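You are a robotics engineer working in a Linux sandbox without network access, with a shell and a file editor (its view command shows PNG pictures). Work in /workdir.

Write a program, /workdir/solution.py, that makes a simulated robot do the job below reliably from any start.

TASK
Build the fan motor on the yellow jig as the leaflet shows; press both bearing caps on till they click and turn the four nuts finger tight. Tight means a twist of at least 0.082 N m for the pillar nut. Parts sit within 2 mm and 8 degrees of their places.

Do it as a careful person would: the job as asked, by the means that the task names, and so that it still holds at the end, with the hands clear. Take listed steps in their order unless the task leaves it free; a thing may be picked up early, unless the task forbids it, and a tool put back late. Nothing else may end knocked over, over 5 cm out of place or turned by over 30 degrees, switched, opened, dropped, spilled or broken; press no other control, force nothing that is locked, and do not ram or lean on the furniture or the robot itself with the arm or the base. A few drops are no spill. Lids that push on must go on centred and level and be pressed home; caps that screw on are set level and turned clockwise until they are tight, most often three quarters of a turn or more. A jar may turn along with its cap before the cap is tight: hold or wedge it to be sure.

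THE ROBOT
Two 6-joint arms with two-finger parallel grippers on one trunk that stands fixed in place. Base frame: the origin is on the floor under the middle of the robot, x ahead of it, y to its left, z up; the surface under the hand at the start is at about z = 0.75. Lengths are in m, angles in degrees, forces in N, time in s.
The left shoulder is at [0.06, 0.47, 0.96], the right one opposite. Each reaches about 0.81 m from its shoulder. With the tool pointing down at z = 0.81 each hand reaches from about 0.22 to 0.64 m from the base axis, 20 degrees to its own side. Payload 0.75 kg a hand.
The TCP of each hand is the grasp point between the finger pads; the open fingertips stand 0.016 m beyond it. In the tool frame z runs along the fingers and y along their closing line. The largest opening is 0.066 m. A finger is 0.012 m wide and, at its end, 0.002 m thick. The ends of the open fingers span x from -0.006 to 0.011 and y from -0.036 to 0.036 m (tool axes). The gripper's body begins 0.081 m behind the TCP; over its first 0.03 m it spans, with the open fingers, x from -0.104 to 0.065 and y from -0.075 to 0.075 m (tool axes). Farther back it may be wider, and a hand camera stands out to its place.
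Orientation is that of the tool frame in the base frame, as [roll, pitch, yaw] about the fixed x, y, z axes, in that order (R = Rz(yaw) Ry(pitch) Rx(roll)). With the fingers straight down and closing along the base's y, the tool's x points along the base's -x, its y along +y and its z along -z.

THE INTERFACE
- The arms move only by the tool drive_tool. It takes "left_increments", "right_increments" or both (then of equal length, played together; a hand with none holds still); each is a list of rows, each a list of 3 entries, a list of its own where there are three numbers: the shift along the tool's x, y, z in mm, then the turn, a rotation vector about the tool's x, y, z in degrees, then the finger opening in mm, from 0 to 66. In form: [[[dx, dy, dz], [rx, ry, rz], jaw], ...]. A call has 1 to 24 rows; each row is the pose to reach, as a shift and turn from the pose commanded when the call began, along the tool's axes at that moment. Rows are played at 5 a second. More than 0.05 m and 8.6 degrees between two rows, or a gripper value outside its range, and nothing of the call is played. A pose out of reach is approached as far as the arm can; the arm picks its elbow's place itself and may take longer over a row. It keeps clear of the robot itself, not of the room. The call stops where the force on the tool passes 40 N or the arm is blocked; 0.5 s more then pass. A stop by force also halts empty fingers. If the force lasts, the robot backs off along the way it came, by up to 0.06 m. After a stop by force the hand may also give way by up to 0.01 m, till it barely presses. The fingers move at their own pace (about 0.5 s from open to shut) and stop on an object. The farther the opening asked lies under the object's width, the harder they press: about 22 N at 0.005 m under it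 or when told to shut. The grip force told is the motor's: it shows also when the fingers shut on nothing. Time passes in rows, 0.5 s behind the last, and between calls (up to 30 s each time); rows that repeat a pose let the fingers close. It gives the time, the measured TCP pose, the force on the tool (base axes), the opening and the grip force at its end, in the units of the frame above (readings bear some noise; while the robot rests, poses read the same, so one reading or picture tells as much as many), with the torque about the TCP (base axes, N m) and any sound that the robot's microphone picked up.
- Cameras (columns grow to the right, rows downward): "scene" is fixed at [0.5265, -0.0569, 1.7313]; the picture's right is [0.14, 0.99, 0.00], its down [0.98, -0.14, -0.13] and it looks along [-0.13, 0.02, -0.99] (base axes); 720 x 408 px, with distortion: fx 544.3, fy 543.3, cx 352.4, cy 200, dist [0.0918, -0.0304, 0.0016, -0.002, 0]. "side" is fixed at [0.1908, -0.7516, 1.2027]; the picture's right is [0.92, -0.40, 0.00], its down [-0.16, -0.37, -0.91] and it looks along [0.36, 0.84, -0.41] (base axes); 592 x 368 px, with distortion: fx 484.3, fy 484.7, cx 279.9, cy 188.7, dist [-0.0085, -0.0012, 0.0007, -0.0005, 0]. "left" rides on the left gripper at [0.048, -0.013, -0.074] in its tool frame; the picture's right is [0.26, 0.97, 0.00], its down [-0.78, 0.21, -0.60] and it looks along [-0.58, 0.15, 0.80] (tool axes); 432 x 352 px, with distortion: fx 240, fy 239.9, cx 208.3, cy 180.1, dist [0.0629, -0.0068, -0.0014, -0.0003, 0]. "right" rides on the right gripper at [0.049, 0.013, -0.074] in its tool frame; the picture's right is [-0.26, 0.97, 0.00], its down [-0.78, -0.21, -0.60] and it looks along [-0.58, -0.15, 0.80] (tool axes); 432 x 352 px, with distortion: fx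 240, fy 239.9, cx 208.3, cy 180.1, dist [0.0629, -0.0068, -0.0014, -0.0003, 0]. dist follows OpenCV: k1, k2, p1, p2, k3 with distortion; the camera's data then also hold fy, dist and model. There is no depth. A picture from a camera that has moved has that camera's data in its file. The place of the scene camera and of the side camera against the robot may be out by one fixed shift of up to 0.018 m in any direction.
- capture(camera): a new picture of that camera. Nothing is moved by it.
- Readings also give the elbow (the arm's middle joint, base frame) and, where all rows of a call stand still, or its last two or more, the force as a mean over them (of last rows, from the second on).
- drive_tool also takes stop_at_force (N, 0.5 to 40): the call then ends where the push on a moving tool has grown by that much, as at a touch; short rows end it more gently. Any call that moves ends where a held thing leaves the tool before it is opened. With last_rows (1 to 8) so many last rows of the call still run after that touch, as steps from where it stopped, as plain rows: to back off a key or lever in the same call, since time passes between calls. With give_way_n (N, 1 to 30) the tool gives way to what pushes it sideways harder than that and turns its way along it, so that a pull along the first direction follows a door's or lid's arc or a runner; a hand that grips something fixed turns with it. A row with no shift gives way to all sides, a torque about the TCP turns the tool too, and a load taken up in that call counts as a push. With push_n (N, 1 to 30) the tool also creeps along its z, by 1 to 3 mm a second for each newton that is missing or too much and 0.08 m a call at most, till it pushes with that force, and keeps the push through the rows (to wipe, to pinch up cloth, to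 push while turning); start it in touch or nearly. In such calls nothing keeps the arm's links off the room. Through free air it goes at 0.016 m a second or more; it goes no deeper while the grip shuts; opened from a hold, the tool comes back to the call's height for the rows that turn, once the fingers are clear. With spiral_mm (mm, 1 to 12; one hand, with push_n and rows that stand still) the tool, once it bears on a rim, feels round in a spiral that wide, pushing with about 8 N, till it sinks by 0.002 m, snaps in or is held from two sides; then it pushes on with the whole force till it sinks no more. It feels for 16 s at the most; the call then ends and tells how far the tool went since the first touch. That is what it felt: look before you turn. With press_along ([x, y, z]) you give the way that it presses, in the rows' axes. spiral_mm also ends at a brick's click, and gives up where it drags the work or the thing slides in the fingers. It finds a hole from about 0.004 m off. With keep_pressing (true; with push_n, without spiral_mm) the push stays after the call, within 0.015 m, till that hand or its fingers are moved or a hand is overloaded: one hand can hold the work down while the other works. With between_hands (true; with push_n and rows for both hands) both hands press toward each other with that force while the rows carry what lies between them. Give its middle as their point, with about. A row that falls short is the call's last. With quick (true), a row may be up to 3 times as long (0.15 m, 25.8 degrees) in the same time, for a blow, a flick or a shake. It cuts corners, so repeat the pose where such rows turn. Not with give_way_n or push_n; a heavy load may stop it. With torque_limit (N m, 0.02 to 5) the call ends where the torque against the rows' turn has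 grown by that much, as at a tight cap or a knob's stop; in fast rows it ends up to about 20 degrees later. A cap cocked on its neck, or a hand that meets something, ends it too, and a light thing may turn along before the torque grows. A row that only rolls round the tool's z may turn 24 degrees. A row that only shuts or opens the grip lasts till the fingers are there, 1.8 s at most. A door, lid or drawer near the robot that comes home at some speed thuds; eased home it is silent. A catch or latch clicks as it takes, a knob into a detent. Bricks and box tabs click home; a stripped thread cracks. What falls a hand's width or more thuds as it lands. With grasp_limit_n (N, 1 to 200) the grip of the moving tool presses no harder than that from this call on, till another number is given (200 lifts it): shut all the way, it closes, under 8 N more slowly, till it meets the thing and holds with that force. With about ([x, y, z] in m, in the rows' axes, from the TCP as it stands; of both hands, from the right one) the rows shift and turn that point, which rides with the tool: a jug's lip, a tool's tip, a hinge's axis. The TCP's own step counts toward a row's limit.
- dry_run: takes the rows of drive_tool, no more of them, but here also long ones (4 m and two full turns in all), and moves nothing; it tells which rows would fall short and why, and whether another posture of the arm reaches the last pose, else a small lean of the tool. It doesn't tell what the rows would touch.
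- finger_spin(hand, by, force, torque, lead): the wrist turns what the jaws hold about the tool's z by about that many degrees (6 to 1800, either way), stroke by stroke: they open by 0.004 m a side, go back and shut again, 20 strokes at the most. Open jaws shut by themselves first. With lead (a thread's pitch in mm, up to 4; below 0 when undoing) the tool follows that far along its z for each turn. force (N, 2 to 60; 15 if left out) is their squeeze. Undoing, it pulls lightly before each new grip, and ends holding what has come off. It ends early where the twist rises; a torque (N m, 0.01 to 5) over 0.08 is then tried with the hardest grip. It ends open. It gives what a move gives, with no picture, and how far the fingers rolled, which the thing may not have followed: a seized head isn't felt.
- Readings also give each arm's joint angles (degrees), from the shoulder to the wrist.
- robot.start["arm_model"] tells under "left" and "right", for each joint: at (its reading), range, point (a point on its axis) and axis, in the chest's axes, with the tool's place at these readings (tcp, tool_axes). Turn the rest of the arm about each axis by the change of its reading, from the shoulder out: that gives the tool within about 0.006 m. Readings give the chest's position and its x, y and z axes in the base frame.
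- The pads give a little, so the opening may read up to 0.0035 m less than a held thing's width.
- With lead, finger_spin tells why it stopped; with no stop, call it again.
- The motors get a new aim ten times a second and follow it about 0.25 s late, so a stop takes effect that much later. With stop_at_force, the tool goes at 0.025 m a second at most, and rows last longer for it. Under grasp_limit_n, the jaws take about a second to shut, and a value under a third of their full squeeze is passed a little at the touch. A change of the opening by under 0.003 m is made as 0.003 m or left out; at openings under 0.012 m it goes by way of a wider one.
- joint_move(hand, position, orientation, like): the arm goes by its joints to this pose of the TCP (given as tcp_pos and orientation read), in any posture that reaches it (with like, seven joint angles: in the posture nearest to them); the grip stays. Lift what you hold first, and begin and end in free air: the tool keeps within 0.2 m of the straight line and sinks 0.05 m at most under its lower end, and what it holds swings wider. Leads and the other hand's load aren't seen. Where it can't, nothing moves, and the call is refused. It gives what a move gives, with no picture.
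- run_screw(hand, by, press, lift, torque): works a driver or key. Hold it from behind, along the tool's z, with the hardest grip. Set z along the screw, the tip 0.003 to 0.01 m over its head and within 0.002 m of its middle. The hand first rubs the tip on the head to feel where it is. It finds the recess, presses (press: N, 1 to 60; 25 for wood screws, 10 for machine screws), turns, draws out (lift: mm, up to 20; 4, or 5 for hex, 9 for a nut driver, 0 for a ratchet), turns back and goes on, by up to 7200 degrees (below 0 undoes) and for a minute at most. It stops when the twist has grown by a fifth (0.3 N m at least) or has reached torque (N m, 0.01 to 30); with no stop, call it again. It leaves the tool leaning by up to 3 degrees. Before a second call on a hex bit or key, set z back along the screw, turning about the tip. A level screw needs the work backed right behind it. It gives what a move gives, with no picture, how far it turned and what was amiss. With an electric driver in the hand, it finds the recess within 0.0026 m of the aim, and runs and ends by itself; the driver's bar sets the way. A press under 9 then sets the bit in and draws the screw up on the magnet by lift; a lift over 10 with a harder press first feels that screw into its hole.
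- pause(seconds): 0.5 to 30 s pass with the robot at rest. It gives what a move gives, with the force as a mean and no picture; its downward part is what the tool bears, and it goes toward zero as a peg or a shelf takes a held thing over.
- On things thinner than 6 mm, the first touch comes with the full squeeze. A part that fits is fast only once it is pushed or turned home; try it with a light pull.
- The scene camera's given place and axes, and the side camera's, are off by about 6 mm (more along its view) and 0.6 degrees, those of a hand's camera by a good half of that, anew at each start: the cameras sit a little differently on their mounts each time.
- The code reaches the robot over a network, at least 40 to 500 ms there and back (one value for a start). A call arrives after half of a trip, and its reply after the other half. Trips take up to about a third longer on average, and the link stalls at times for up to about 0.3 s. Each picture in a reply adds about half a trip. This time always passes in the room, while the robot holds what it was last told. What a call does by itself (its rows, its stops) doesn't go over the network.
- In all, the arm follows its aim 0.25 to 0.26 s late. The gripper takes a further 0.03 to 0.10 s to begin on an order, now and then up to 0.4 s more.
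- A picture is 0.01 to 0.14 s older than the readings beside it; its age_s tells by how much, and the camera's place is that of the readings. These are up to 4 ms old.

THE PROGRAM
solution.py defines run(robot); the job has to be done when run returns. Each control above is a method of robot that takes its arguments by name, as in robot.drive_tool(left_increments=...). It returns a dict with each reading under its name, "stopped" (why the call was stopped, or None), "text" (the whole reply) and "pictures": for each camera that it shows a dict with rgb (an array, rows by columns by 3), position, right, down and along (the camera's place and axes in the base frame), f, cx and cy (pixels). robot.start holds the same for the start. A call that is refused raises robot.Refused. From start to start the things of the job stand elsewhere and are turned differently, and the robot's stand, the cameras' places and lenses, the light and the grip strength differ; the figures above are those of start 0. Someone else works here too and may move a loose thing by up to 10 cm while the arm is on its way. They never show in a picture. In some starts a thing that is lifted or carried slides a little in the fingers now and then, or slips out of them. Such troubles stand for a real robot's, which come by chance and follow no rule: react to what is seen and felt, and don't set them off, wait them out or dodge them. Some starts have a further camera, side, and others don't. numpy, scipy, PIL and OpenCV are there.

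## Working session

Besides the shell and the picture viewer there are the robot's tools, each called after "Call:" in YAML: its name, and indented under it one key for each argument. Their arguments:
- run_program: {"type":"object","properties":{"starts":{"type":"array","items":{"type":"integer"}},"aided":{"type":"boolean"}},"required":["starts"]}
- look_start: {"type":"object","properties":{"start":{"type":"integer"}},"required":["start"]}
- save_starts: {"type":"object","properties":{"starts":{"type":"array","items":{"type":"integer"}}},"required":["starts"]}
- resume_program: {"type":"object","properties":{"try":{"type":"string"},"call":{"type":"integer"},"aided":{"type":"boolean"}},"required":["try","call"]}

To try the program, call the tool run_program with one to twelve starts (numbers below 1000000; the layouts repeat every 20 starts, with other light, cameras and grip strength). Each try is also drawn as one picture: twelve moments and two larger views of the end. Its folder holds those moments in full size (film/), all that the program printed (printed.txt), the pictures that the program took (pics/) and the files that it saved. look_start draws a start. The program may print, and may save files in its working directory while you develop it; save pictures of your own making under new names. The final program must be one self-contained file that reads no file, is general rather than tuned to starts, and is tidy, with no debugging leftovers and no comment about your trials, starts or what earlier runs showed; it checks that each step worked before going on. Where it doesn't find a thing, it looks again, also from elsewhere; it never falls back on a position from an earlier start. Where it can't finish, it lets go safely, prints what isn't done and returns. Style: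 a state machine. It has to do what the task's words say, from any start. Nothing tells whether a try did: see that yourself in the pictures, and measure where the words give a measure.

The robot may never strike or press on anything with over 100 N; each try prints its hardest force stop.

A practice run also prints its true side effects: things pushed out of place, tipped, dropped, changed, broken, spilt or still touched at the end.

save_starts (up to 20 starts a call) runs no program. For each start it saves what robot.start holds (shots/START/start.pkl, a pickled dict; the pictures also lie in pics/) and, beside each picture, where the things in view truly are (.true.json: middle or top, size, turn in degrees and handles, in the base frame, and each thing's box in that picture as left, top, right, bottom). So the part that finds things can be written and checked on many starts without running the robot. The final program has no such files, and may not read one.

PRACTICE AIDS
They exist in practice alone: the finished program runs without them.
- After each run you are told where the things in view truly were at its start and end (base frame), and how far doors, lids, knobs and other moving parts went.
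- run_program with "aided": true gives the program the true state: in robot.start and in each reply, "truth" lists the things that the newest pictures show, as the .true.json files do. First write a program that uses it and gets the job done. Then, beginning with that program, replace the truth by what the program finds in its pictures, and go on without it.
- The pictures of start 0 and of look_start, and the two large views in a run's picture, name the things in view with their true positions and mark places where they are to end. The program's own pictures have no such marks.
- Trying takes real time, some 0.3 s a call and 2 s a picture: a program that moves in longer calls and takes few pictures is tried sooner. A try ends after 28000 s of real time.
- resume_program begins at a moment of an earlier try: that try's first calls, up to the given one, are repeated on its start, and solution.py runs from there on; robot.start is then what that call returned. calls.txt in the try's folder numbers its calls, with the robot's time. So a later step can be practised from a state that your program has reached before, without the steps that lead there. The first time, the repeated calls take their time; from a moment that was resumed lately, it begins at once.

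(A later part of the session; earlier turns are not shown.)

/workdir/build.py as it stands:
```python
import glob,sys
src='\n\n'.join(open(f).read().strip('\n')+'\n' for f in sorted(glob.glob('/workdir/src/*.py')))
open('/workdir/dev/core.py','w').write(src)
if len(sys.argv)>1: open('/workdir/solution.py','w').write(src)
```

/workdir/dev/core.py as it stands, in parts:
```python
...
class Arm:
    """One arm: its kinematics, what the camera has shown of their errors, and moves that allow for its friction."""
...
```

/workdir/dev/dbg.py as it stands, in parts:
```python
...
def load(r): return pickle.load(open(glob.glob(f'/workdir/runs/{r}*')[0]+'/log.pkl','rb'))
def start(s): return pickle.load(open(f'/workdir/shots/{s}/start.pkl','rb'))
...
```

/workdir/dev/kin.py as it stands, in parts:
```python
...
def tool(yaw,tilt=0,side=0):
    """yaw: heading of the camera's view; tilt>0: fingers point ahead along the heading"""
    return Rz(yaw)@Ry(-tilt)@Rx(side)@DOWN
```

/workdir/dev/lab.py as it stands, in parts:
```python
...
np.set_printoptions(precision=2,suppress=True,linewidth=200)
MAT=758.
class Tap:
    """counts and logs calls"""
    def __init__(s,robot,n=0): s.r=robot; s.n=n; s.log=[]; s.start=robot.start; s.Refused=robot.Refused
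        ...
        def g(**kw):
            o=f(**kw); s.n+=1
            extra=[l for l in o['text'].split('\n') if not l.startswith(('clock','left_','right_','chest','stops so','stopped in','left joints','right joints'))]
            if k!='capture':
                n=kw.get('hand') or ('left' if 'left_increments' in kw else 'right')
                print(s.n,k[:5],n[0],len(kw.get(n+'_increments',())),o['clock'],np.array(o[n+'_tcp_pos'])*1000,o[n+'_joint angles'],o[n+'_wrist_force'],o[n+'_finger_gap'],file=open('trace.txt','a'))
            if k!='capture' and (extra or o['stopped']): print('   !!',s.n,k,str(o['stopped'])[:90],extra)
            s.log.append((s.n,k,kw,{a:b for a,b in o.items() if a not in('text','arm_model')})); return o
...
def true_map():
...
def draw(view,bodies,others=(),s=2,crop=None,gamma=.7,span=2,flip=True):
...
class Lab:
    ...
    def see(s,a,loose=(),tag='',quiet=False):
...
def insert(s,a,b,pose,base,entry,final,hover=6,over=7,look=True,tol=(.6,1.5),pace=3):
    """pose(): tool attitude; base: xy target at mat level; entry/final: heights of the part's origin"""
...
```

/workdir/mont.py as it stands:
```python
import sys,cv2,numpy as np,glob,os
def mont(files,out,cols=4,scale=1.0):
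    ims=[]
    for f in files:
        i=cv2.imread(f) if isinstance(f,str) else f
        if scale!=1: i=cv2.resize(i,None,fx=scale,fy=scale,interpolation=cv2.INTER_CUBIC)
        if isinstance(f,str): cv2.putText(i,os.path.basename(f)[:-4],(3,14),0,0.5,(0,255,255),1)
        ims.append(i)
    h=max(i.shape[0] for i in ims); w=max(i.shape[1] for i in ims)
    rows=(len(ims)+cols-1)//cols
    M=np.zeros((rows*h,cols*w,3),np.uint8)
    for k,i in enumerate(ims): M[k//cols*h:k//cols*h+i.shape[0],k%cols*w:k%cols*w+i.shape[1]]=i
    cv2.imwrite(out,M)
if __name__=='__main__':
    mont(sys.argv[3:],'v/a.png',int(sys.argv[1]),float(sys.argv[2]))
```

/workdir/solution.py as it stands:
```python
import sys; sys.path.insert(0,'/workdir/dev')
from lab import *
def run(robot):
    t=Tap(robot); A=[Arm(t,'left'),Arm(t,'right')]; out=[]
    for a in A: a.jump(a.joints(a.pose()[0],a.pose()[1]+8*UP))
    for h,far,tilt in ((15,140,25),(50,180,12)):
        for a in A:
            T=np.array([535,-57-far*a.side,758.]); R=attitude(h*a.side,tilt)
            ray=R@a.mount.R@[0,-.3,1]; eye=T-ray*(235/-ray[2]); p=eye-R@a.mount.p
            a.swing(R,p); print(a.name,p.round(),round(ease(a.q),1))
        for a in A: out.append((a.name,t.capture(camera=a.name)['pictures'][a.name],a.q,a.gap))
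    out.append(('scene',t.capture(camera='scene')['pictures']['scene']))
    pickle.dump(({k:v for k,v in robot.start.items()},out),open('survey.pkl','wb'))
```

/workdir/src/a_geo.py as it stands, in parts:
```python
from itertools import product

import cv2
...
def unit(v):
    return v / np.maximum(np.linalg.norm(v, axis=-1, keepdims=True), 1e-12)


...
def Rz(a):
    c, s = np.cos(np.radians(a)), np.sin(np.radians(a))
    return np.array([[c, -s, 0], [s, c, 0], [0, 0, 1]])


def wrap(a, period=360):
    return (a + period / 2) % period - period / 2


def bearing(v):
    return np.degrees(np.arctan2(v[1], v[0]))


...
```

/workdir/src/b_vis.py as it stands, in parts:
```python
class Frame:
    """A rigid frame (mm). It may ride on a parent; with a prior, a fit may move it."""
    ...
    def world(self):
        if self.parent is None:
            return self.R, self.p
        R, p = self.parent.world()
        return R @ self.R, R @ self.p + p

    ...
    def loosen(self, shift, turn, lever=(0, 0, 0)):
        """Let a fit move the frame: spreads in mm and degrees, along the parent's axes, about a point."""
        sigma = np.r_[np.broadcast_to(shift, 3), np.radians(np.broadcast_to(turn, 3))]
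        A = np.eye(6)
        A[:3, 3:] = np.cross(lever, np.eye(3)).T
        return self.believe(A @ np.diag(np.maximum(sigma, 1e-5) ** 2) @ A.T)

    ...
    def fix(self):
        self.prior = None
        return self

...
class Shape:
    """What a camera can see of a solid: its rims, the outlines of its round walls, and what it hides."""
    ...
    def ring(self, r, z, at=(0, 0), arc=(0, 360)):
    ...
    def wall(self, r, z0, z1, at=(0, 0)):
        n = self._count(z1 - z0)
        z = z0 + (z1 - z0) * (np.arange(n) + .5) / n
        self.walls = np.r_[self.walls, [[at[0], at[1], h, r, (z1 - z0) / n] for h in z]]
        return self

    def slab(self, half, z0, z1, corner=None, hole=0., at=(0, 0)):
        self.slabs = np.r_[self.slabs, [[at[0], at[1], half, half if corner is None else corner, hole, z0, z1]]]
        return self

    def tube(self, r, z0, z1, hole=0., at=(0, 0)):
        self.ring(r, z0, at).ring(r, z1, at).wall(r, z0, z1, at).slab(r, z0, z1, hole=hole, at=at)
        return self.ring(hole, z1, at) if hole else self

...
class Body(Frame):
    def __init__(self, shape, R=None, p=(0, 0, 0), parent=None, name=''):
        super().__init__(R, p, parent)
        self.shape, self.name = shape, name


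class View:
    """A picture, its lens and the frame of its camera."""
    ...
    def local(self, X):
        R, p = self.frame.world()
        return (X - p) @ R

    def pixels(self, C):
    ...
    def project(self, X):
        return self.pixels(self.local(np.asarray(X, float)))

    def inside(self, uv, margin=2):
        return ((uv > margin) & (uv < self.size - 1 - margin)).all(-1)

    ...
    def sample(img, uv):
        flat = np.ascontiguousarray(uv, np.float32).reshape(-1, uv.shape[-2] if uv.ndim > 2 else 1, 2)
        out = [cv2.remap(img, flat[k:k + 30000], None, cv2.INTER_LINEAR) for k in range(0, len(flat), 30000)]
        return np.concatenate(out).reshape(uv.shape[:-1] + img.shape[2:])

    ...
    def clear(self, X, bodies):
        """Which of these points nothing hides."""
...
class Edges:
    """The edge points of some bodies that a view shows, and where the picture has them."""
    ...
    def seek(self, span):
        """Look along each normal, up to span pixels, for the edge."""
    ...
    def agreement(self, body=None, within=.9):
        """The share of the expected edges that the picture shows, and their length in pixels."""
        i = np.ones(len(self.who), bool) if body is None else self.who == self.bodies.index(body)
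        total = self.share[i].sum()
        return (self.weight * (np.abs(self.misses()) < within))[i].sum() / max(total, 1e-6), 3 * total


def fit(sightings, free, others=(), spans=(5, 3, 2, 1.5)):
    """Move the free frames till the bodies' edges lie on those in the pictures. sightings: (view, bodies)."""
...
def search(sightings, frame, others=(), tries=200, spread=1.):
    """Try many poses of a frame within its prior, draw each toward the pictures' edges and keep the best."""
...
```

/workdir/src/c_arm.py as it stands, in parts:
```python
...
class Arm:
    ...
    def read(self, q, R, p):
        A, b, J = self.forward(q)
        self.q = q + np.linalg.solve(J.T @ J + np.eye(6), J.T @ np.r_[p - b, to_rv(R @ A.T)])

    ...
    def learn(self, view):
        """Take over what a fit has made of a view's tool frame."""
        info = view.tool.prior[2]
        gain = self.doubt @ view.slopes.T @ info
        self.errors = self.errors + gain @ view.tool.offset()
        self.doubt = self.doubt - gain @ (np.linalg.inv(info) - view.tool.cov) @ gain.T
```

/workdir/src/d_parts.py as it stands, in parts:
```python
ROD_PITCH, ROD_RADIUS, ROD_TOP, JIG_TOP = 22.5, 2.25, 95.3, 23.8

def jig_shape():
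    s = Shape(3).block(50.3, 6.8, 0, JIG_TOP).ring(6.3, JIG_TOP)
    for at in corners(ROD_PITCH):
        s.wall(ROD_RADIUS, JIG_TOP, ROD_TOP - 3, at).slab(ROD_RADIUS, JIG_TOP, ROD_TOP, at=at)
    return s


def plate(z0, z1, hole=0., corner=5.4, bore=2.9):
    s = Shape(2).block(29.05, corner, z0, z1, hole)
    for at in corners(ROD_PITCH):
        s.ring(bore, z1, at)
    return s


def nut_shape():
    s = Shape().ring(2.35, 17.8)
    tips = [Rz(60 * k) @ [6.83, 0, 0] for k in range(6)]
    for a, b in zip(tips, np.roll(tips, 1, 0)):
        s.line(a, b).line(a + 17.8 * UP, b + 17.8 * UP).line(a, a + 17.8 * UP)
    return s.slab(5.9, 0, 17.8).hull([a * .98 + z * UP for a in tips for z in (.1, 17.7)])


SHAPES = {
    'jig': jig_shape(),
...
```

```bash
cd /workdir
python - <<'E'
import re
s=open('/workdir/src/d_parts.py').read()
head=s[:s.index('SHAPES = {')]
tail='''class Kind(NamedTuple):
    """A kind of thing. Its patch is a ring (inner and outer radius, height) that shows its colour, which is given
    against the mat's as brightness, red less blue, and green less the two."""
    shape: Shape
    count: int
    period: int
    radius: float
    patch: tuple
    colour: tuple
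    stand: float = 0
    weight: float = 0


KINDS = {
    'jig': Kind(jig_shape(), 1, 90, 68, (10, 45, JIG_TOP), (.14, 1.47, .28)),
    'rear bell': Kind(plate(0, 19.5, 25.2).slab(29, 0, 3.7, 5.4, 4.8).ring(25.2, 19.5).ring(25.2, 3.9).ring(8.45, 4.6),
                      1, 90, 39, (10, 27, 19), (-.9, .28, -.01), weight=.6),
    'front bell': Kind(plate(0, 19.8).ring(8.55, 21.5).ring(4.85, 19.8), 1, 90, 39, (10, 27, 19.8), (.4, .34, .01),
                       weight=.6),
    'stator': Kind(plate(0, 19.7, corner=5, bore=2.8).slab(23, 19.7, 27, hole=18), 1, 90, 39, (18.5, 22.5, 26),
                   (-.45, 1.39, 0), stand=10.1, weight=3.6),
    'armature': Kind(Shape(2).tube(17.5, 0, 21.7).wall(3.55, 21.7, 94.5).ring(2.4, SHAFT_TOP).slab(3.5, -31, SHAFT_TOP),
                     1, 0, 17.5, (5, 16, 20), (.13, .42, .03), stand=34.3, weight=2),
    'bush': Kind(Shape().ring(6.6, 10.4).ring(4, 10.4).wall(7.25, 3, 8).ring(6.6, 0).slab(6.6, 0, 10.4).slab(7.25, 2.5, 8.5),
                 2, 0, 7.25, (0, 6, 6), (-.63, 1.1, .15)),
    'felt': Kind(Shape().tube(11.4, 0, 7.1, 7.8).ring(7.8, 0), 2, 0, 11.4, (8.3, 11, 6), (.64, .39, .03)),
    'cap': Kind(Shape().tube(14.7, 0, 12.6, 5.75), 2, 0, 14.7, (6.5, 13.5, 12), (.08, .51, .04)),
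    'spacer': Kind(Shape().tube(7.5, 0, 13, 4.4), 1, 0, 7.5, (4.5, 7, 11), (.37, .41, .04)),
    'washer': Kind(Shape().tube(6.4, 0, 2.2, 3.3), 4, 0, 6.4, (3.5, 6, 2), (-.22, 1.04, -.23), stand=10.4),
    'nut': Kind(nut_shape(), 4, 60, 6.8, (0, 5, 10), (-.8, 1.35, .32), stand=1.8),
}
ARMATURE_BLOCK = Shape().slab(25, 0, 31)
'''
head=head.replace("ROD_PITCH, ROD_RADIUS, ROD_TOP, JIG_TOP = 22.5, 2.25, 95.3, 23.8","ROD_PITCH, ROD_RADIUS, ROD_TOP, JIG_TOP, SHAFT_TOP = 22.5, 2.25, 95.3, 23.8, 96.9")
open('/workdir/src/d_parts.py','w').write(head+tail)
s=open('/workdir/src/a_geo.py').read()
s=s.replace("from itertools import product\n","from enum import Enum, auto\nfrom itertools import product\nfrom typing import NamedTuple\n")
open('/workdir/src/a_geo.py','w').write(s)
s=open('/workdir/src/b_vis.py').read()
s=s.replace("""    def __init__(self, shape, R=None, p=(0, 0, 0), parent=None, name=''):
        super().__init__(R, p, parent)
        self.shape, self.name = shape, name
""","""    def __init__(self, shape, R=None, p=(0, 0, 0), parent=None, name=''):
        super().__init__(R, p, parent)
        self.shape, self.name = shape, name
""")
open('/workdir/src/b_vis.py','w').write(s)
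s=open('/workdir/dev/lab.py').read()
s=s.replace("MAT=758.\n","MAT=758.\nSHAPES={k:v.shape for k,v in KINDS.items()}\n")
open('/workdir/dev/lab.py','w').write(s)
E
cat > src/f_map.py <<'E'
TABLE_HEIGHT, TRAY_HEIGHT = 750., 8.
CELL = 2.
GRID = np.stack(np.meshgrid(np.arange(220, 760, CELL), np.arange(-520, 520, CELL), indexing='ij'), -1)


def tints(view):
    """Each pixel's colour against the mat's, which is the commonest blue of the first picture of a camera."""
    if not hasattr(view, 'tint'):
        c = np.log(view.img + 8) @ np.float32([[1 / 3, 1, -.5], [1 / 3, 0, 1], [1 / 3, -1, -.5]])
        owner = getattr(view, 'arm', view)
        if not hasattr(owner, 'mat_colour'):
            owner.mat_colour = np.median(c[c[..., 1] < np.percentile(c[..., 1], 2) + .15], axis=0)
        view.tint = c - owner.mat_colour
    return view.tint


def likeness(view, colour):
    """How near each pixel is to a colour, from 0 to 1."""
    d = (tints(view) - np.float32(colour)) / np.float32([.45, .14 + .16 * colour[1], .04 + .03 * colour[1]])
    return np.exp(-.5 * (d * d).sum(2))


def from_above(view, image, z):
    """A picture as it would lie on the grid at this height; 0 where the camera doesn't see."""
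    C = view.local(np.dstack([GRID, np.full(GRID.shape[:2], z)]))
    return view.sample(image, view.pixels(C)) * (C[..., 2] > 30)


def ring_mean(plan, r0, r1):
    n = int(r1 / CELL) + 1
    r = np.hypot(*np.mgrid[-n:n + 1, -n:n + 1]) * CELL
    kernel = np.clip(np.minimum(r - r0, r1 - r) / CELL + .8, 0, 1)
    return cv2.filter2D(plan, -1, kernel / kernel.sum())


def peaks(score, radius, least, most):
    """The places of the highest maxima of a score on the grid."""
    size = 2 * int(radius / CELL) + 1
    cells = np.argwhere((score == cv2.dilate(score, np.ones((size, size)))) & (score > least))
    return [GRID[i, j] for i, j in sorted(cells, key=lambda c: -score[c[0], c[1]])[:most]]


def guess_jig(view):
    """Roughly where a view shows a yellow block with blue around it."""
    z, jig = TABLE_HEIGHT + TRAY_HEIGHT, KINDS['jig']
    yellow = ring_mean(from_above(view, likeness(view, jig.colour), z + JIG_TOP), 0, 50)
    blue = ring_mean(from_above(view, likeness(view, (0, 0, 0)), z), 70, 100)
    return [np.r_[xy, z] for xy in peaks(yellow * np.minimum(blue * 4, 1), 60, .2, 1)]


def patch_points(body):
    r0, r1, z = KINDS[body.name].patch
    R, p = body.world()
    r, a = np.meshgrid(np.sqrt(np.linspace(r0 ** 2, r1 ** 2, 4)), np.arange(16) * np.pi / 8)
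    return np.c_[(r * np.cos(a)).ravel(), (r * np.sin(a)).ravel(), np.full(r.size, z)] @ R.T + p


def resemblance(views, body, things):
    """How well the pictures bear a body out: the shares of its edges and of its colour, and the pixels of edge in view."""
    others = [b for b in things if b is not body]
    edges, colour, X = np.zeros(2), [], patch_points(body)
    for view in views:
        share, length = Edges(view, [body], others).seek(1.5).agreement()
        edges += share * length, length
        uv = view.project(X)
        uv = uv[view.inside(uv) & view.clear(X, others)]
        if len(uv):
            colour += list(view.sample(likeness(view, KINDS[body.name].colour), uv))
    return edges[0] / max(edges[1], 1), np.mean(colour) if colour else 0., edges[1]


def credit(views, body, things):
    """From 0 to 1: how sure it is that the pictures show this body."""
    edges, colour, length = resemblance(views, body, things)
    return edges * min(colour / .45, 1) * min(length / 50, 1)


def try_out(view, name, p, things, shift, lean=.01):
    """The body of a kind, near a place, that fits a view best."""
    kind, bodies = KINDS[name], []
    for yaw in np.arange(0, kind.period or 1, 22.5):
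        body = Body(kind.shape, Rz(yaw), p, name=name).loosen(shift, (lean, lean, 10 if kind.period else .01))
        search([(view, [body])], body, things, tries=40 if lean < 1 else 200)
        found = fit([(view, [body])], [body], things, spans=(2.5, 1.5))[0]
        bodies.append((np.prod(found.agreement()) / (found.agreement()[1] + 30), body))
    return max(bodies, key=lambda b: b[0])[1].fix()


class Bench:
    """What is known of the mat, the jig and the parts."""

    def __init__(self, p):
        self.jig = Body(KINDS['jig'].shape, p=p, name='jig')
        self.things = [self.jig]
        self.mat = Frame(p=p)
        self.mat_half = np.zeros(2)

    def outline(self, views):
        """Find the mat's rectangle: the blue that reaches the jig."""
        z = self.jig.p[2]
        blue = np.any([from_above(v, likeness(v, (0, 0, 0)), z) > .45 for v in views], axis=0)
        labels = cv2.connectedComponents(cv2.morphologyEx(np.uint8(blue), cv2.MORPH_OPEN, np.ones((4, 4))))[1]
        near = np.bincount(labels[np.linalg.norm(GRID - self.jig.p[:2], axis=2) < 110])
        mat = np.isin(labels, 1 + np.nonzero(near[1:] > 60)[0])
        if mat.any():
            middle, size, turn = cv2.minAreaRect(np.float32(GRID[mat]))
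            self.mat = Frame(Rz(wrap(turn, 90)), (*middle, z))
            self.mat_half = np.roll(size, int(round((turn - wrap(turn, 90)) / 90))) / 2

    def off_mat(self, xy):
        """How far these places lie outside the mat; below 0 on it."""
        return (np.abs((xy - self.mat.p[:2]) @ self.mat.R[:2, :2]) - self.mat_half).max(-1)

    def floor(self, xy):
        return self.jig.p[2] - TRAY_HEIGHT * (self.off_mat(xy) > 0)

    def anchor(self, views):
        """Fix the jig, and the hands' views against it. Returns the views that show it."""
        sighted = []
        for view in views:
            for p in guess_jig(view):
                jig = try_out(view, 'jig', p, [], 9, lean=3)
                if credit([view], jig, []) > .4:
                    sighted.append((view, jig))
        if sighted:
            self.jig.p = np.r_[np.mean([jig.p[:2] for _, jig in sighted], axis=0), self.jig.p[2]]
            self.jig.R = Rz(wrap(bearing(sighted[0][1].R[:, 0]), 90))
            for view, jig in sighted:
                turn = self.jig.R @ Rz(90 * round((bearing(jig.R[:, 0]) - bearing(self.jig.R[:, 0])) / 90)) @ jig.R.T
                view.tool.R, view.tool.p = turn @ view.tool.R, turn @ (view.tool.p - jig.p) + self.jig.p
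            self.jig.loosen((40, 40, 5), (.01, .01, 20))
            fit([(view, [self.jig]) for view, _ in sighted], [self.jig] + [view.tool for view, _ in sighted],
                spans=(3, 3, 2, 1.5))
            self.jig.fix()
        return [view for view, _ in sighted]

    def loose(self, name):
        return [b for b in self.things if b.name == name and not getattr(b, 'mounted', False)]

    def missing(self):
        return [name for name, kind in KINDS.items() if sum(b.name == name for b in self.things) < kind.count]

    def discover(self, view, names):
        """Add the parts of these kinds that a view shows on the mat and that aren't known yet."""
        guesses, z = [], self.jig.p[2]
        for name in names:
            kind = KINDS[name]
            r0, r1, height = kind.patch
            plan = from_above(view, likeness(view, kind.colour), z + kind.stand + height)
            score = ring_mean(plan, r0, r1) - .7 * ring_mean(plan, kind.radius + 4, kind.radius + 10)
            for xy in peaks(score * (self.off_mat(GRID) < 0), kind.radius * 1.5, .17, kind.count + 3):
                p = np.r_[xy, z + kind.stand]
                if self.vacant(view, Body(kind.shape, p=p, name=name)):
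                    body = try_out(view, name, p, self.things, (3, 3, .01))
                    guesses.append((credit([view], body, self.things), body))
        new = []
        for score, body in sorted(guesses, key=lambda g: -g[0]):
            if score > .4 and self.vacant(view, body):
                self.things.append(body)
                new.append(body)
        return new

    def vacant(self, view, body):
        """Whether nothing that is known accounts for the place where a view shows this body."""
        X = patch_points(body)
        behind = X + unit(X - view.frame.world()[1]) * 100
        return view.clear(behind, self.things).mean() > .6 and view.inside(view.project(X)).mean() > .6

    def adjust(self, views, bodies):
        """Fit some standing parts and the views together, and keep of each kind those that are seen best."""
        for b in bodies:
            b.loosen((3, 3, .01), (.01, .01, 5 if KINDS[b.name].period else .01))
        fit([(v, self.things) for v in views], bodies + [v.tool for v in views], spans=(3, 2.5, 2, 1.5))
        scores = {b: credit(views, b.fix(), self.things) for b in bodies}
        for b in sorted(bodies, key=scores.get):
            if scores[b] < .35 or sum(o.name == b.name for o in self.things) > KINDS[b.name].count:
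                self.things.remove(b)
E
python build.py
cat > dev/s4.py <<'E'
import sys; sys.path.insert(0,'/workdir'); sys.path.insert(0,'/workdir/dev')
from lab import *
def fixed(p):
    u,_,v=np.linalg.svd(np.c_[p['right'],p['down'],p['along']]); return View(p,Frame(u@v,np.array(p['position'])*1000))
for s in range(20):
    st=pickle.load(open(f'shots/{s}/start.pkl','rb')); o=[]
    for c in ('scene','side'):
        v=fixed(st['pictures'][c]); g=guess_jig(v)
        if g: b=Bench(g[0]); b.outline([v]); o+=[g[0][:2],b.mat.p[:2].round(),b.mat_half.round(),round(bearing(b.mat.R[:,0]),1)]
        else: o.append(None)
    print(s,*o)
E
time python dev/s4.py
```

```text
0 [516. -48.] [528. -47.] [112. 303.] 0.0 [512. -62.] [538. -55.] [112. 301.] 0.0
1 [522. -42.] [544. -35.] [114. 307.] 0.0 [522. -60.] [552. -64.] [112. 304.] 0.0
2 [504. -44.] [527. -38.] [112. 307.] 0.5 [504. -54.] [537. -60.] [111. 302.] -0.3
3 [532. -58.] [555. -54.] [111. 300.] 0.0 [520. -44.] [549. -68.] [111. 302.] 0.0
4 [522. -60.] [535. -59.] [111. 303.] 0.0 [532. -50.] [553. -42.] [113. 309.] -0.3
5 [518. -50.] [550. -47.] [113. 301.] 0.2 [508. -42.] [548. -53.] [110. 299.] 0.0
6 [532. -54.] [552. -48.] [113. 306.] -0.3 [530. -60.] [554. -66.] [112. 296.] 0.0
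7 [512. -44.] [540. -34.] [113. 315.] -0.7 [512. -60.] [537. -67.] [112. 302.] 0.4
8 [514. -88.] [535. -80.] [111. 292.] 0.0 [494. -56.] [524. -60.] [109. 295.] -0.5
9 [522. -62.] [549. -58.] [110. 299.] 0.3 [520. -62.] [568. -68.] [112. 312.] 0.0
10 [516. -86.] [537. -82.] [111. 294.] 1.1 [512. -82.] [549. -87.] [112. 310.] 0.4
11 [518. -46.] [558. -41.] [112. 308.] -0.8 [530. -58.] [553. -69.] [113. 306.] 0.4
12 [526. -64.] [549. -54.] [111. 304.] 0.0 [524. -70.] [559. -76.] [112. 307.] 0.4
13 [506. -56.] [ 522. -115.] [113. 247.] 0.3 [494. -66.] [522. -58.] [109. 292.] 0.3
14 [526. -42.] [545. -36.] [113. 306.] 0.3 [520. -54.] [556. -70.] [112. 304.] 0.0
15 [516. -80.] [543. -76.] [111. 296.] 0.0 [508. -68.] [530. -74.] [112. 300.] -0.3
16 [510. -46.] [546. -41.] [110. 303.] 0.0 [520. -48.] [544. -61.] [112. 305.] 0.0
17 [518. -58.] [536. -50.] [114. 308.] 0.0 [522. -46.] [536. -61.] [112. 297.] 0.0
18 [522. -46.] [549. -53.] [107. 295.] 0.0 [518. -54.] [545. -45.] [109. 297.] 0.0
19 [516. -28.] [538. -14.] [113. 315.] -0.9 [500. -50.] [537. -59.] [110. 303.] 0.4
real	0m5.766s
user	0m4.314s
sys	0m0.506s
```

```bash
cd /workdir; cat > dev/s5.py <<'E'
import sys; sys.path.insert(0,'/workdir'); sys.path.insert(0,'/workdir/dev')
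from lab import *
from mont import mont
class Fake:
    def __init__(s,st): s.start=st
def fixed(p):
    u,_,v=np.linalg.svd(np.c_[p['right'],p['down'],p['along']]); return View(p,Frame(u@v,np.array(p['position'])*1000))
ims=[]
for f in sorted(glob.glob('runs/040_*/survey.pkl')):
    t0=time.process_time()
    st,out=pickle.load(open(f,'rb')); A={n:Arm(Fake(st),n) for n in('left','right')}
    v=fixed(st['pictures']['scene']); B=Bench(guess_jig(v)[0]); B.outline([v])
    def look(k): n,pic,q,gap=out[k]; A[n].q=q; return A[n].look(pic)
    V=B.anchor([look(0),look(1)]); print(f,len(V),B.jig.p,bearing(B.jig.R[:,0]).round(2))
    for v in V: v.arm.learn(v)
    B.outline(V)
    for v in V: B.discover(v,B.missing())
    for k in (2,3):
        v=look(k); search([(v,B.things)],v.tool,tries=200); fit([(v,B.things)],[v.tool],spans=(4,3,2,1.5)); v.arm.learn(v); V.append(v)
        B.discover(v,[k for k in KINDS if k!='jig'])
    n=len(B.things); B.adjust(V,B.things[1:]); B.outline(V)
    T=true_map(); o=[]
    for b in B.things[1:]:
        p=(b.p-B.jig.p)@B.jig.R+T['jig'].p; d=min((p-t.p for k,t in T.items() if k.startswith(b.name)),key=np.linalg.norm)
        o.append('%s %.1f/%.2f'%(b.name[:5],np.linalg.norm(d),credit(V,b,B.things)))
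    print('  ',n,B.missing(),B.mat.p[:2],B.mat_half,round(time.process_time()-t0,1),'s\n  ',', '.join(o))
    ims+=[draw(v,B.things,s=1) for v in V]
mont(ims[:12],'v/a.png',4)
E
python dev/s5.py
```

```text
runs/040_start24/survey.pkl 2 [517.89 -60.78 754.93] -1.1
   21 ['rear bell', 'nut'] [534.44 -58.62] [112.47 305.37] 8.1 s
   felt 2.2/0.91, cap 1.7/0.84, space 1.7/0.92, stato 0.9/0.73, bush 1.4/0.64, washe 1.0/0.62, armat 2.6/0.76, nut 0.8/0.58, felt 1.0/0.94, cap 0.6/0.84, front 0.3/0.80, washe 0.8/0.69, washe 0.8/0.67, nut 0.9/0.74, washe 1.0/0.65, bush 0.3/0.60
runs/040_start27/survey.pkl 2 [523.37 -56.78 754.93] 1.26
   19 ['bush', 'spacer', 'nut'] [539.77 -53.36] [112.35 304.67] 7.8 s
   felt 2.4/0.92, cap 1.7/0.84, bush 1.4/0.60, stato 0.9/0.69, felt 145.6/0.35, rear  1.0/0.85, cap 0.9/0.79, washe 0.9/0.67, washe 1.2/0.68, front 0.4/0.77, washe 1.1/0.71, washe 1.1/0.62, nut 1.3/0.63, nut 0.6/0.60, armat 2.2/0.79, nut 1.5/0.63
runs/040_start31/survey.pkl 2 [522.29 -59.21 754.95] 1.01
   22 ['nut'] [538.37 -55.69] [112.28 305.17] 8.1 s
   felt 2.6/0.94, cap 2.3/0.83, armat 2.7/0.82, stato 1.4/0.73, bush 1.9/0.59, rear  5.9/0.42, felt 0.5/0.91, washe 1.1/0.75, cap 0.3/0.80, front 0.1/0.76, washe 0.6/0.64, washe 0.7/0.65, nut 0.8/0.65, washe 0.4/0.64, bush 0.0/0.50, space 2.3/0.94, nut 1.6/0.55, nut 0.7/0.64
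runs/040_start33/survey.pkl 2 [518.86 -59.86 754.27] -0.67
   20 [] [535.1  -57.59] [112.1  306.14] 7.8 s
   felt 2.7/0.90, rear  0.8/0.81, cap 1.8/0.72, bush 1.5/0.66, armat 2.4/0.74, stato 1.1/0.65, felt 2.7/0.94, nut 2.2/0.72, cap 2.0/0.80, nut 2.1/0.70, washe 2.1/0.67, washe 2.0/0.65, nut 2.3/0.70, front 2.1/0.78, washe 2.4/0.68, bush 2.1/0.52, space 1.8/0.85, nut 1.9/0.81, washe 1.8/0.66
runs/040_start38/survey.pkl 2 [519.89 -60.5  754.76] -0.21
   20 ['rear bell', 'nut'] [536.17 -57.74] [112.   305.04] 8.7 s
   felt 2.2/0.89, stato 0.9/0.70, cap 1.7/0.78, armat 2.9/0.70, bush 1.6/0.57, felt 1.5/0.93, cap 1.1/0.83, front 0.9/0.79, washe 1.4/0.70, washe 1.6/0.71, washe 1.8/0.57, washe 1.2/0.69, bush 1.3/0.43, space 1.8/0.87, nut 1.9/0.56, nut 1.6/0.85
runs/040_start39/survey.pkl 2 [521.28 -54.29 754.96] 1.48
   19 ['rear bell'] [537.46 -50.82] [112.69 305.31] 8.7 s
   felt 2.5/0.90, armat 2.8/0.79, space 2.0/0.78, cap 1.7/0.71, bush 1.1/0.53, stato 1.0/0.67, felt 0.8/0.92, cap 0.7/0.82, front 0.6/0.78, nut 0.7/0.64, washe 0.9/0.71, washe 0.8/0.69, washe 1.2/0.66, washe 1.2/0.64, nut 1.2/0.68, bush 0.4/0.53, nut 0.8/0.84, nut 0.8/0.72
```

```bash
cd /workdir; cat > dev/s6.py <<'E'
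exec(open('dev/s5.py').read().split('ims=[]')[0])
ims=[]
for f in sorted(glob.glob('runs/040_*/survey.pkl')):
    st,out=pickle.load(open(f,'rb')); A={n:Arm(Fake(st),n) for n in('left','right')}
    T=true_map(); del T['tray'],T['block']
    for k,b in T.items(): b.name=k.rstrip('LR0123')
    B=list(T.values()); print(f)
    for k in range(4):
        n,pic,q,gap=out[k]; A[n].q=q; v=A[n].look(pic); search([(v,B)],v.tool,tries=600); fit([(v,B)],[v.tool],spans=(4,3,2,1.5)); v.arm.learn(v); o=[]
        for key,b in T.items():
            kind=KINDS[b.name]; r=resemblance([v],b,B)
            if r[2]>15 and b.name in('rear bell','nut','bush'):
                r0,r1,height=kind.patch; plan=from_above(v,likeness(v,kind.colour),b.p[2]+height)
                score=ring_mean(plan,r0,r1)-.7*ring_mean(plan,kind.radius+4,kind.radius+10)
                pk=min(peaks(score,kind.radius*1.5,.1,20) or [np.zeros(2)],key=lambda x:np.linalg.norm(x-b.p[:2]))
                o.append('%s e%.2f c%.2f l%d s%.2f d%d'%(key[:5],*r,score[np.linalg.norm(GRID-b.p[:2],axis=2)<5].max(),np.linalg.norm(pk-b.p[:2])))
        if k in(0,2) or '27' in f: print('  ',k,' | '.join(o))
E
python dev/s6.py
```

```text
runs/040_start24/survey.pkl
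   0 rear  e0.88 c0.73 l668 s0.68 d10 | bushL e0.67 c0.45 l94 s0.55 d3 | nut0 e0.69 c0.00 l19 s0.21 d13 | nut1 e0.60 c0.31 l61 s0.34 d10
   2 rear  e0.85 c0.63 l718 s0.56 d12 | bushL e0.82 c0.33 l92 s0.37 d1
runs/040_start27/survey.pkl
   0 rear  e0.86 c0.73 l655 s0.69 d10 | bushL e0.67 c0.41 l97 s0.52 d1
   1 rear  e0.88 c0.71 l196 s0.21 d31 | bushR e0.61 c0.27 l97 s0.35 d3 | nut0 e0.67 c0.36 l74 s0.34 d1 | nut1 e0.76 c0.35 l79 s0.35 d2 | nut2 e0.68 c0.50 l76 s0.48 d8
   2 rear  e0.83 c0.62 l731 s0.58 d10 | bushL e0.89 c0.31 l69 s0.33 d1 | nut0 e0.69 c0.67 l69 s0.56 d1 | nut1 e0.67 c0.47 l66 s0.42 d14 | nut2 e0.68 c0.57 l56 s0.54 d5 | nut3 e0.81 c0.03 l18 s0.19 d2
   3 bushR e0.85 c0.44 l49 s0.24 d3 | nut0 e0.66 c0.54 l84 s0.51 d5 | nut1 e0.68 c0.40 l89 s0.47 d6 | nut2 e0.79 c0.46 l96 s0.48 d6 | nut3 e0.83 c0.40 l109 s0.42 d8
runs/040_start31/survey.pkl
   0 rear  e0.88 c0.74 l660 s0.70 d10 | bushL e0.65 c0.44 l96 s0.54 d1
   2 rear  e0.85 c0.63 l685 s0.56 d11 | bushL e0.89 c0.27 l83 s0.29 d1 | nut0 e0.70 c0.58 l69 s0.51 d12 | nut1 e0.67 c0.37 l67 s0.36 d14 | nut2 e0.91 c0.14 l22 s0.33 d2
runs/040_start33/survey.pkl
   0 rear  e0.78 c0.76 l658 s0.72 d9 | bushL e0.65 c0.46 l93 s0.55 d1
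   2 rear  e0.79 c0.67 l685 s0.59 d10 | bushL e0.74 c0.39 l95 s0.40 d1 | nut0 e0.45 c0.63 l72 s0.50 d1 | nut1 e0.50 c0.51 l55 s0.40 d3
runs/040_start38/survey.pkl
   0 rear  e0.78 c0.70 l647 s0.64 d7 | bushL e0.62 c0.44 l90 s0.52 d1
   2 rear  e0.80 c0.59 l739 s0.51 d10 | bushL e0.86 c0.28 l68 s0.30 d1 | nut0 e0.48 c0.45 l71 s0.39 d10
runs/040_start39/survey.pkl
   0 rear  e0.78 c0.68 l665 s0.66 d9 | bushL e0.59 c0.45 l97 s0.55 d1
   2 rear  e0.74 c0.63 l678 s0.55 d11 | bushL e0.72 c0.36 l97 s0.37 d1 | nut0 e0.59 c0.60 l70 s0.49 d1 | nut1 e0.55 c0.47 l68 s0.41 d1 | nut2 e0.83 c0.39 l32 s0.44 d3
```

View /workdir/v/a.png

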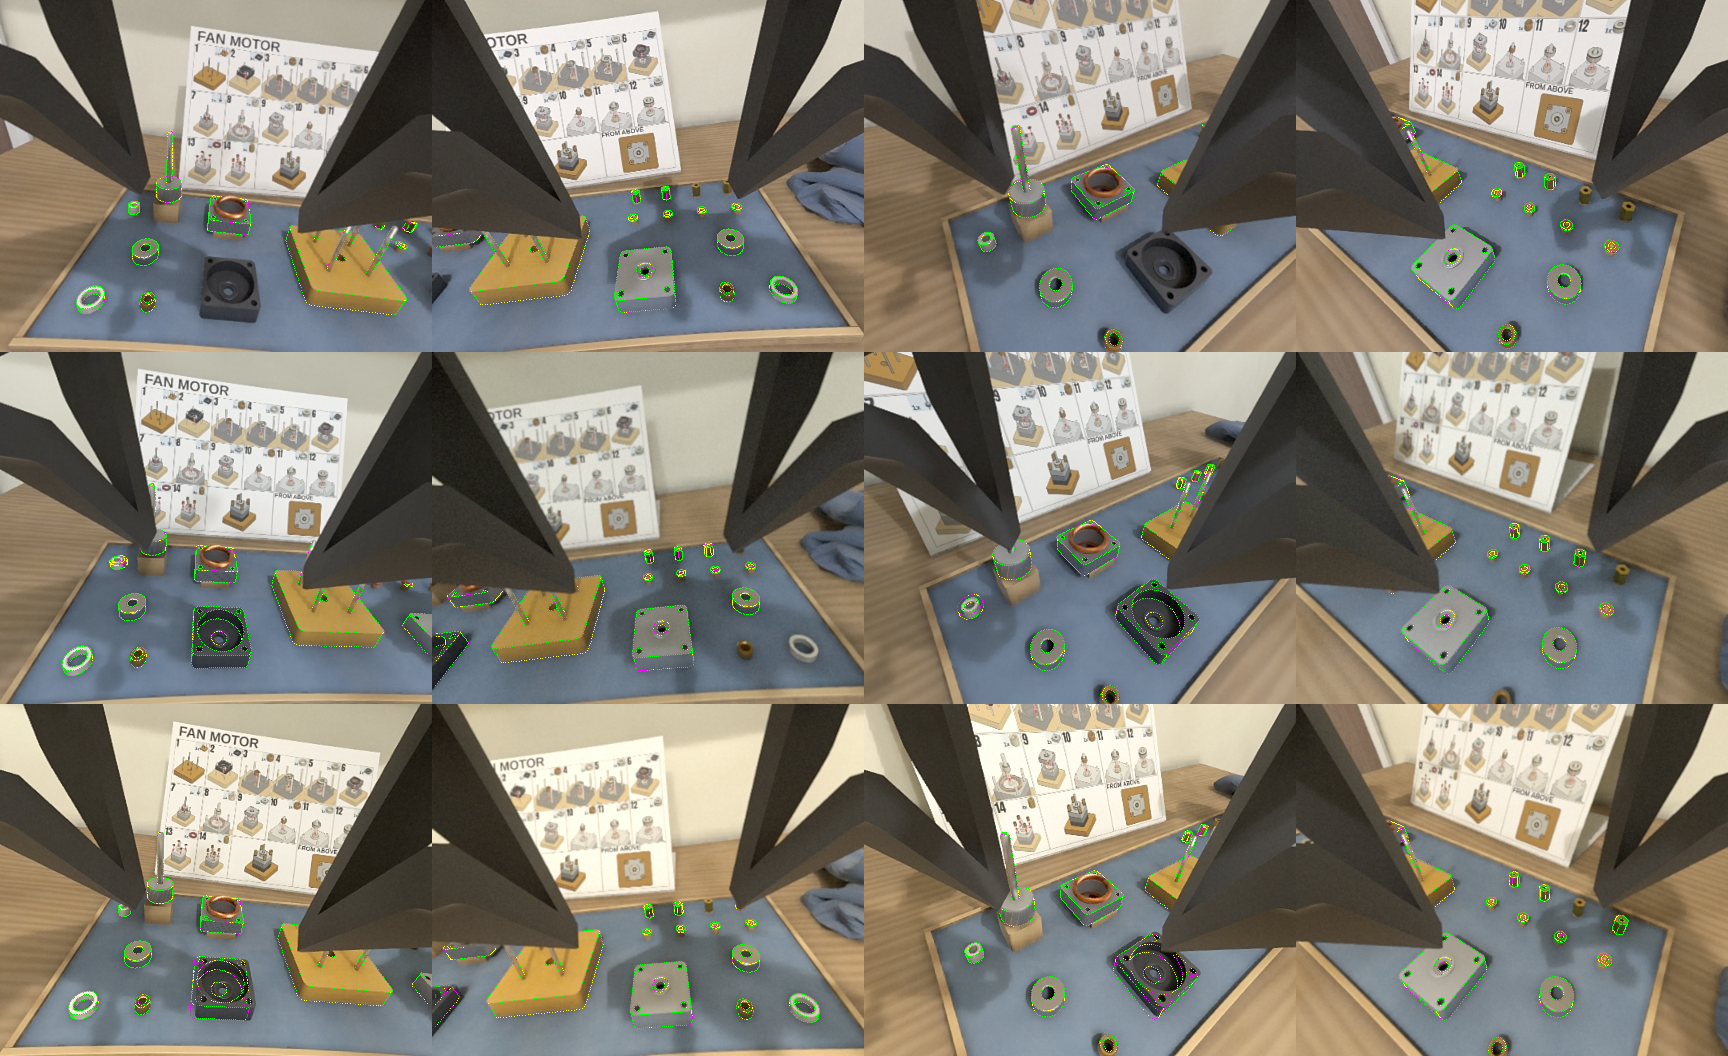

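```bash
cd /workdir; python - <<'E'
s=open('src/f_map.py').read()
a=s.index("    def discover(self"); 
s=s[:a]+'''    def discover(self, views, names):
        """Add the parts of these kinds that some views show on the mat and that aren't known yet."""
        guesses, z = [], self.jig.p[2]
        for name, view in product(names, views):
            kind = KINDS[name]
            r0, r1, height = kind.patch
            plan = from_above(view, likeness(view, kind.colour), z + kind.stand + height)
            score = ring_mean(plan, r0, r1) - .7 * ring_mean(plan, kind.radius + 4, kind.radius + 10)
            score = cv2.GaussianBlur(score, (0, 0), 1.2) * (self.off_mat(GRID) < 0)
            for xy in peaks(score, kind.radius * 1.5, .14, kind.count + 3):
                body = Body(kind.shape, p=(*xy, z + kind.stand), name=name)
                if self.vacant(view, body) and not any(b.name == name and np.linalg.norm(b.p - body.p) < 12 and s > .55
                                                       for s, b, _ in guesses):
                    body = try_out(view, name, body.p, self.things, (4.5, 4.5, .01))
                    if credit([view], body, self.things) > .25:
                        fit([(v, [body]) for v in views], [stand_loose(body, 3)], self.things, spans=(2.5, 1.5))
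                        guesses.append((credit(views, body.fix(), self.things), body, view))
        new = []
        for score, body, view in sorted(guesses, key=lambda g: -g[0]):
            if score > .35 and body.name in self.missing() and self.vacant(view, body):
                self.things.append(body)
                new.append(body)
        return new

    def vacant(self, view, body):
        """Whether nothing that is known accounts for the place where a view shows this body."""
        X = patch_points(body)
        behind = X + unit(X - view.frame.world()[1]) * 100
        return view.clear(behind, self.things).mean() > .6 and view.inside(view.project(X)).mean() > .6

    def adjust(self, views, bodies):
        """Fit some standing parts and the views together."""
        free = [stand_loose(b, 3) for b in bodies] + [v.tool for v in views]
        fit([(v, self.things) for v in views], free, spans=(3, 2.5, 2, 1.5))
        for b in bodies:
            b.fix()
'''
s=s.replace('''def try_out(''','''def stand_loose(body, shift):
    """Let a fit slide and turn a standing part."""
    return body.loosen((shift, shift, .01), (.01, .01, 3 * shift if KINDS[body.name].period else .01))


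def try_out(''').replace("tries=40 if lean < 1 else 200","tries=80 if lean < 1 else 200")
open('src/f_map.py','w').write(s)
s=open('src/d_parts.py').read()
s=s.replace("(10, 27, 19), (-.9","(10, 27, 11), (-.9").replace("(10, 27, 19.8), (.4","(10, 27, 16), (.4").replace("(0, 6, 6), (-.63","(2, 6.5, 6), (-.63")
open('src/d_parts.py','w').write(s)
s=open('dev/s5.py').read()
s=s.replace("    for v in V: B.discover(v,B.missing())\n","    B.discover(V,['rear bell','front bell','stator','armature','cap','felt'])\n").replace("        B.discover(v,[k for k in KINDS if k!='jig'])\n","").replace("    n=len(B.things); B.adjust","    B.adjust(V,B.things[1:]); B.things=[B.jig]; B.discover(V,B.missing()); n=len(B.things); B.adjust")
s=s.replace("o.append('%s %.1f/%.2f'%(b.name[:5],np.linalg.norm(d),credit(V,b,B.things)))","o.append('%s %.1f,%.1f/%.2f'%(b.name[:3],*d[:2],credit(V,b,B.things)))")
open('dev/s5.py','w').write(s)
E
python build.py; python dev/s5.py
```

```text
runs/040_start24/survey.pkl 2 [517.89 -60.78 754.93] -1.1
   20 [] [534.61 -58.27] [111.91 304.19] 13.2 s
   fel 0.5,0.1/0.93, spa 0.4,0.8/0.92, fel 0.2,1.3/0.91, rea 0.2,0.4/0.87, cap 0.3,0.9/0.85, cap 0.0,0.2/0.84, fro 0.2,0.2/0.80, nut -0.1,0.2/0.79, nut -0.2,0.1/0.85, bus 0.2,0.5/0.74, arm 1.5,0.3/0.75, nut -0.2,-0.2/0.76, bus 0.1,0.7/0.74, sta 0.3,0.4/0.75, was -0.1,0.3/0.67, was -0.2,0.0/0.70, was -0.3,-0.2/0.65, was -0.3,-0.2/0.63, nut -0.2,0.0/0.60
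runs/040_start27/survey.pkl 2 [523.37 -56.78 754.93] 1.26
   19 ['bush'] [539.44 -53.23] [112.15 303.38] 13.5 s
   fel -0.2,1.2/0.92, spa 0.2,1.1/0.90, fel 0.3,1.1/0.90, rea 0.0,0.2/0.86, cap 0.1,0.9/0.84, arm 1.6,0.6/0.78, fro 0.1,0.5/0.77, cap -0.4,1.1/0.79, bus -0.2,0.4/0.75, was -0.8,0.8/0.72, was -0.5,1.1/0.67, sta 0.3,0.4/0.71, nut -0.9,0.8/0.70, was -0.6,-0.1/0.69, nut -0.5,0.4/0.72, nut -0.5,0.3/0.66, was -0.5,0.3/0.61, nut -1.1,0.7/0.62
runs/040_start31/survey.pkl 2 [522.29 -59.21 754.95] 1.01
   19 ['spacer'] [538.61 -56.12] [111.96 303.7 ] 12.4 s
   fel -0.1,1.0/0.94, fel 0.3,0.6/0.90, rea 0.0,0.2/0.87, cap 0.1,0.9/0.83, arm 1.2,0.6/0.82, cap -0.3,0.8/0.80, fro 0.1,0.4/0.78, nut -0.5,0.5/0.80, was -0.6,-0.2/0.73, sta 0.1,0.5/0.75, bus 0.1,0.6/0.70, was -0.6,0.5/0.66, was -0.6,0.4/0.65, nut -0.7,-0.0/0.69, was -0.5,0.8/0.64, nut -0.8,0.6/0.65, nut -0.9,0.1/0.63, bus 0.1,0.8/0.62
runs/040_start33/survey.pkl 2 [518.86 -59.86 754.27] -0.67
   20 [] [534.9  -56.85] [111.73 304.2 ] 12.4 s
   fel 0.2,0.1/0.94, fel -0.2,1.8/0.90, spa 0.2,1.2/0.85, nut -0.9,-0.1/0.80, rea 0.1,0.1/0.82, cap -0.2,0.3/0.80, fro 0.2,0.2/0.77, was -0.6,0.0/0.67, arm 1.4,0.9/0.72, cap 0.2,1.0/0.72, nut -0.7,-0.4/0.78, was -0.6,-0.5/0.68, bus 0.3,0.4/0.67, was -0.5,0.2/0.67, bus -0.1,0.7/0.69, was -0.6,-0.5/0.68, sta 0.2,0.7/0.66, nut -1.3,-0.4/0.69, nut -1.0,-0.5/0.65
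runs/040_start38/survey.pkl 2 [519.89 -60.5  754.76] -0.21
   20 [] [536.32 -58.24] [111.63 304.05] 13.3 s
   fel -0.2,-0.2/0.93, fel 0.3,1.7/0.89, spa 1.2,0.9/0.87, cap -0.5,0.0/0.83, rea 0.3,0.2/0.81, fro -0.1,-0.0/0.79, nut -0.8,-0.4/0.82, cap 0.7,1.1/0.76, was -0.8,-0.7/0.72, was -0.7,-0.4/0.69, arm 2.2,0.2/0.71, sta 0.6,0.4/0.70, was -0.7,-0.1/0.67, bus 0.7,0.9/0.66, nut -1.3,-1.3/0.66, nut -0.9,-0.3/0.69, was -1.1,-0.9/0.60, nut -1.1,-0.9/0.57, bus 0.2,-0.2/0.53
runs/040_start39/survey.pkl 2 [521.28 -54.29 754.96] 1.48
   20 [] [537.58 -50.5 ] [112.04 304.75] 13.2 s
   fel -0.1,0.2/0.92, fel 0.0,2.0/0.90, nut -0.8,0.2/0.83, cap -0.6,0.3/0.82, rea 0.1,0.2/0.80, fro -0.1,-0.0/0.79, arm 2.0,0.9/0.79, spa 0.4,1.7/0.79, nut -0.6,-0.1/0.79, cap 0.4,1.4/0.70, was -0.8,-0.4/0.67, was -0.7,0.0/0.70, bus -0.3,0.5/0.68, sta 0.4,0.7/0.67, nut -0.8,-0.5/0.71, was -0.8,0.2/0.69, nut -0.8,-0.3/0.70, bus 0.1,0.9/0.61, was -0.7,-0.5/0.64
```

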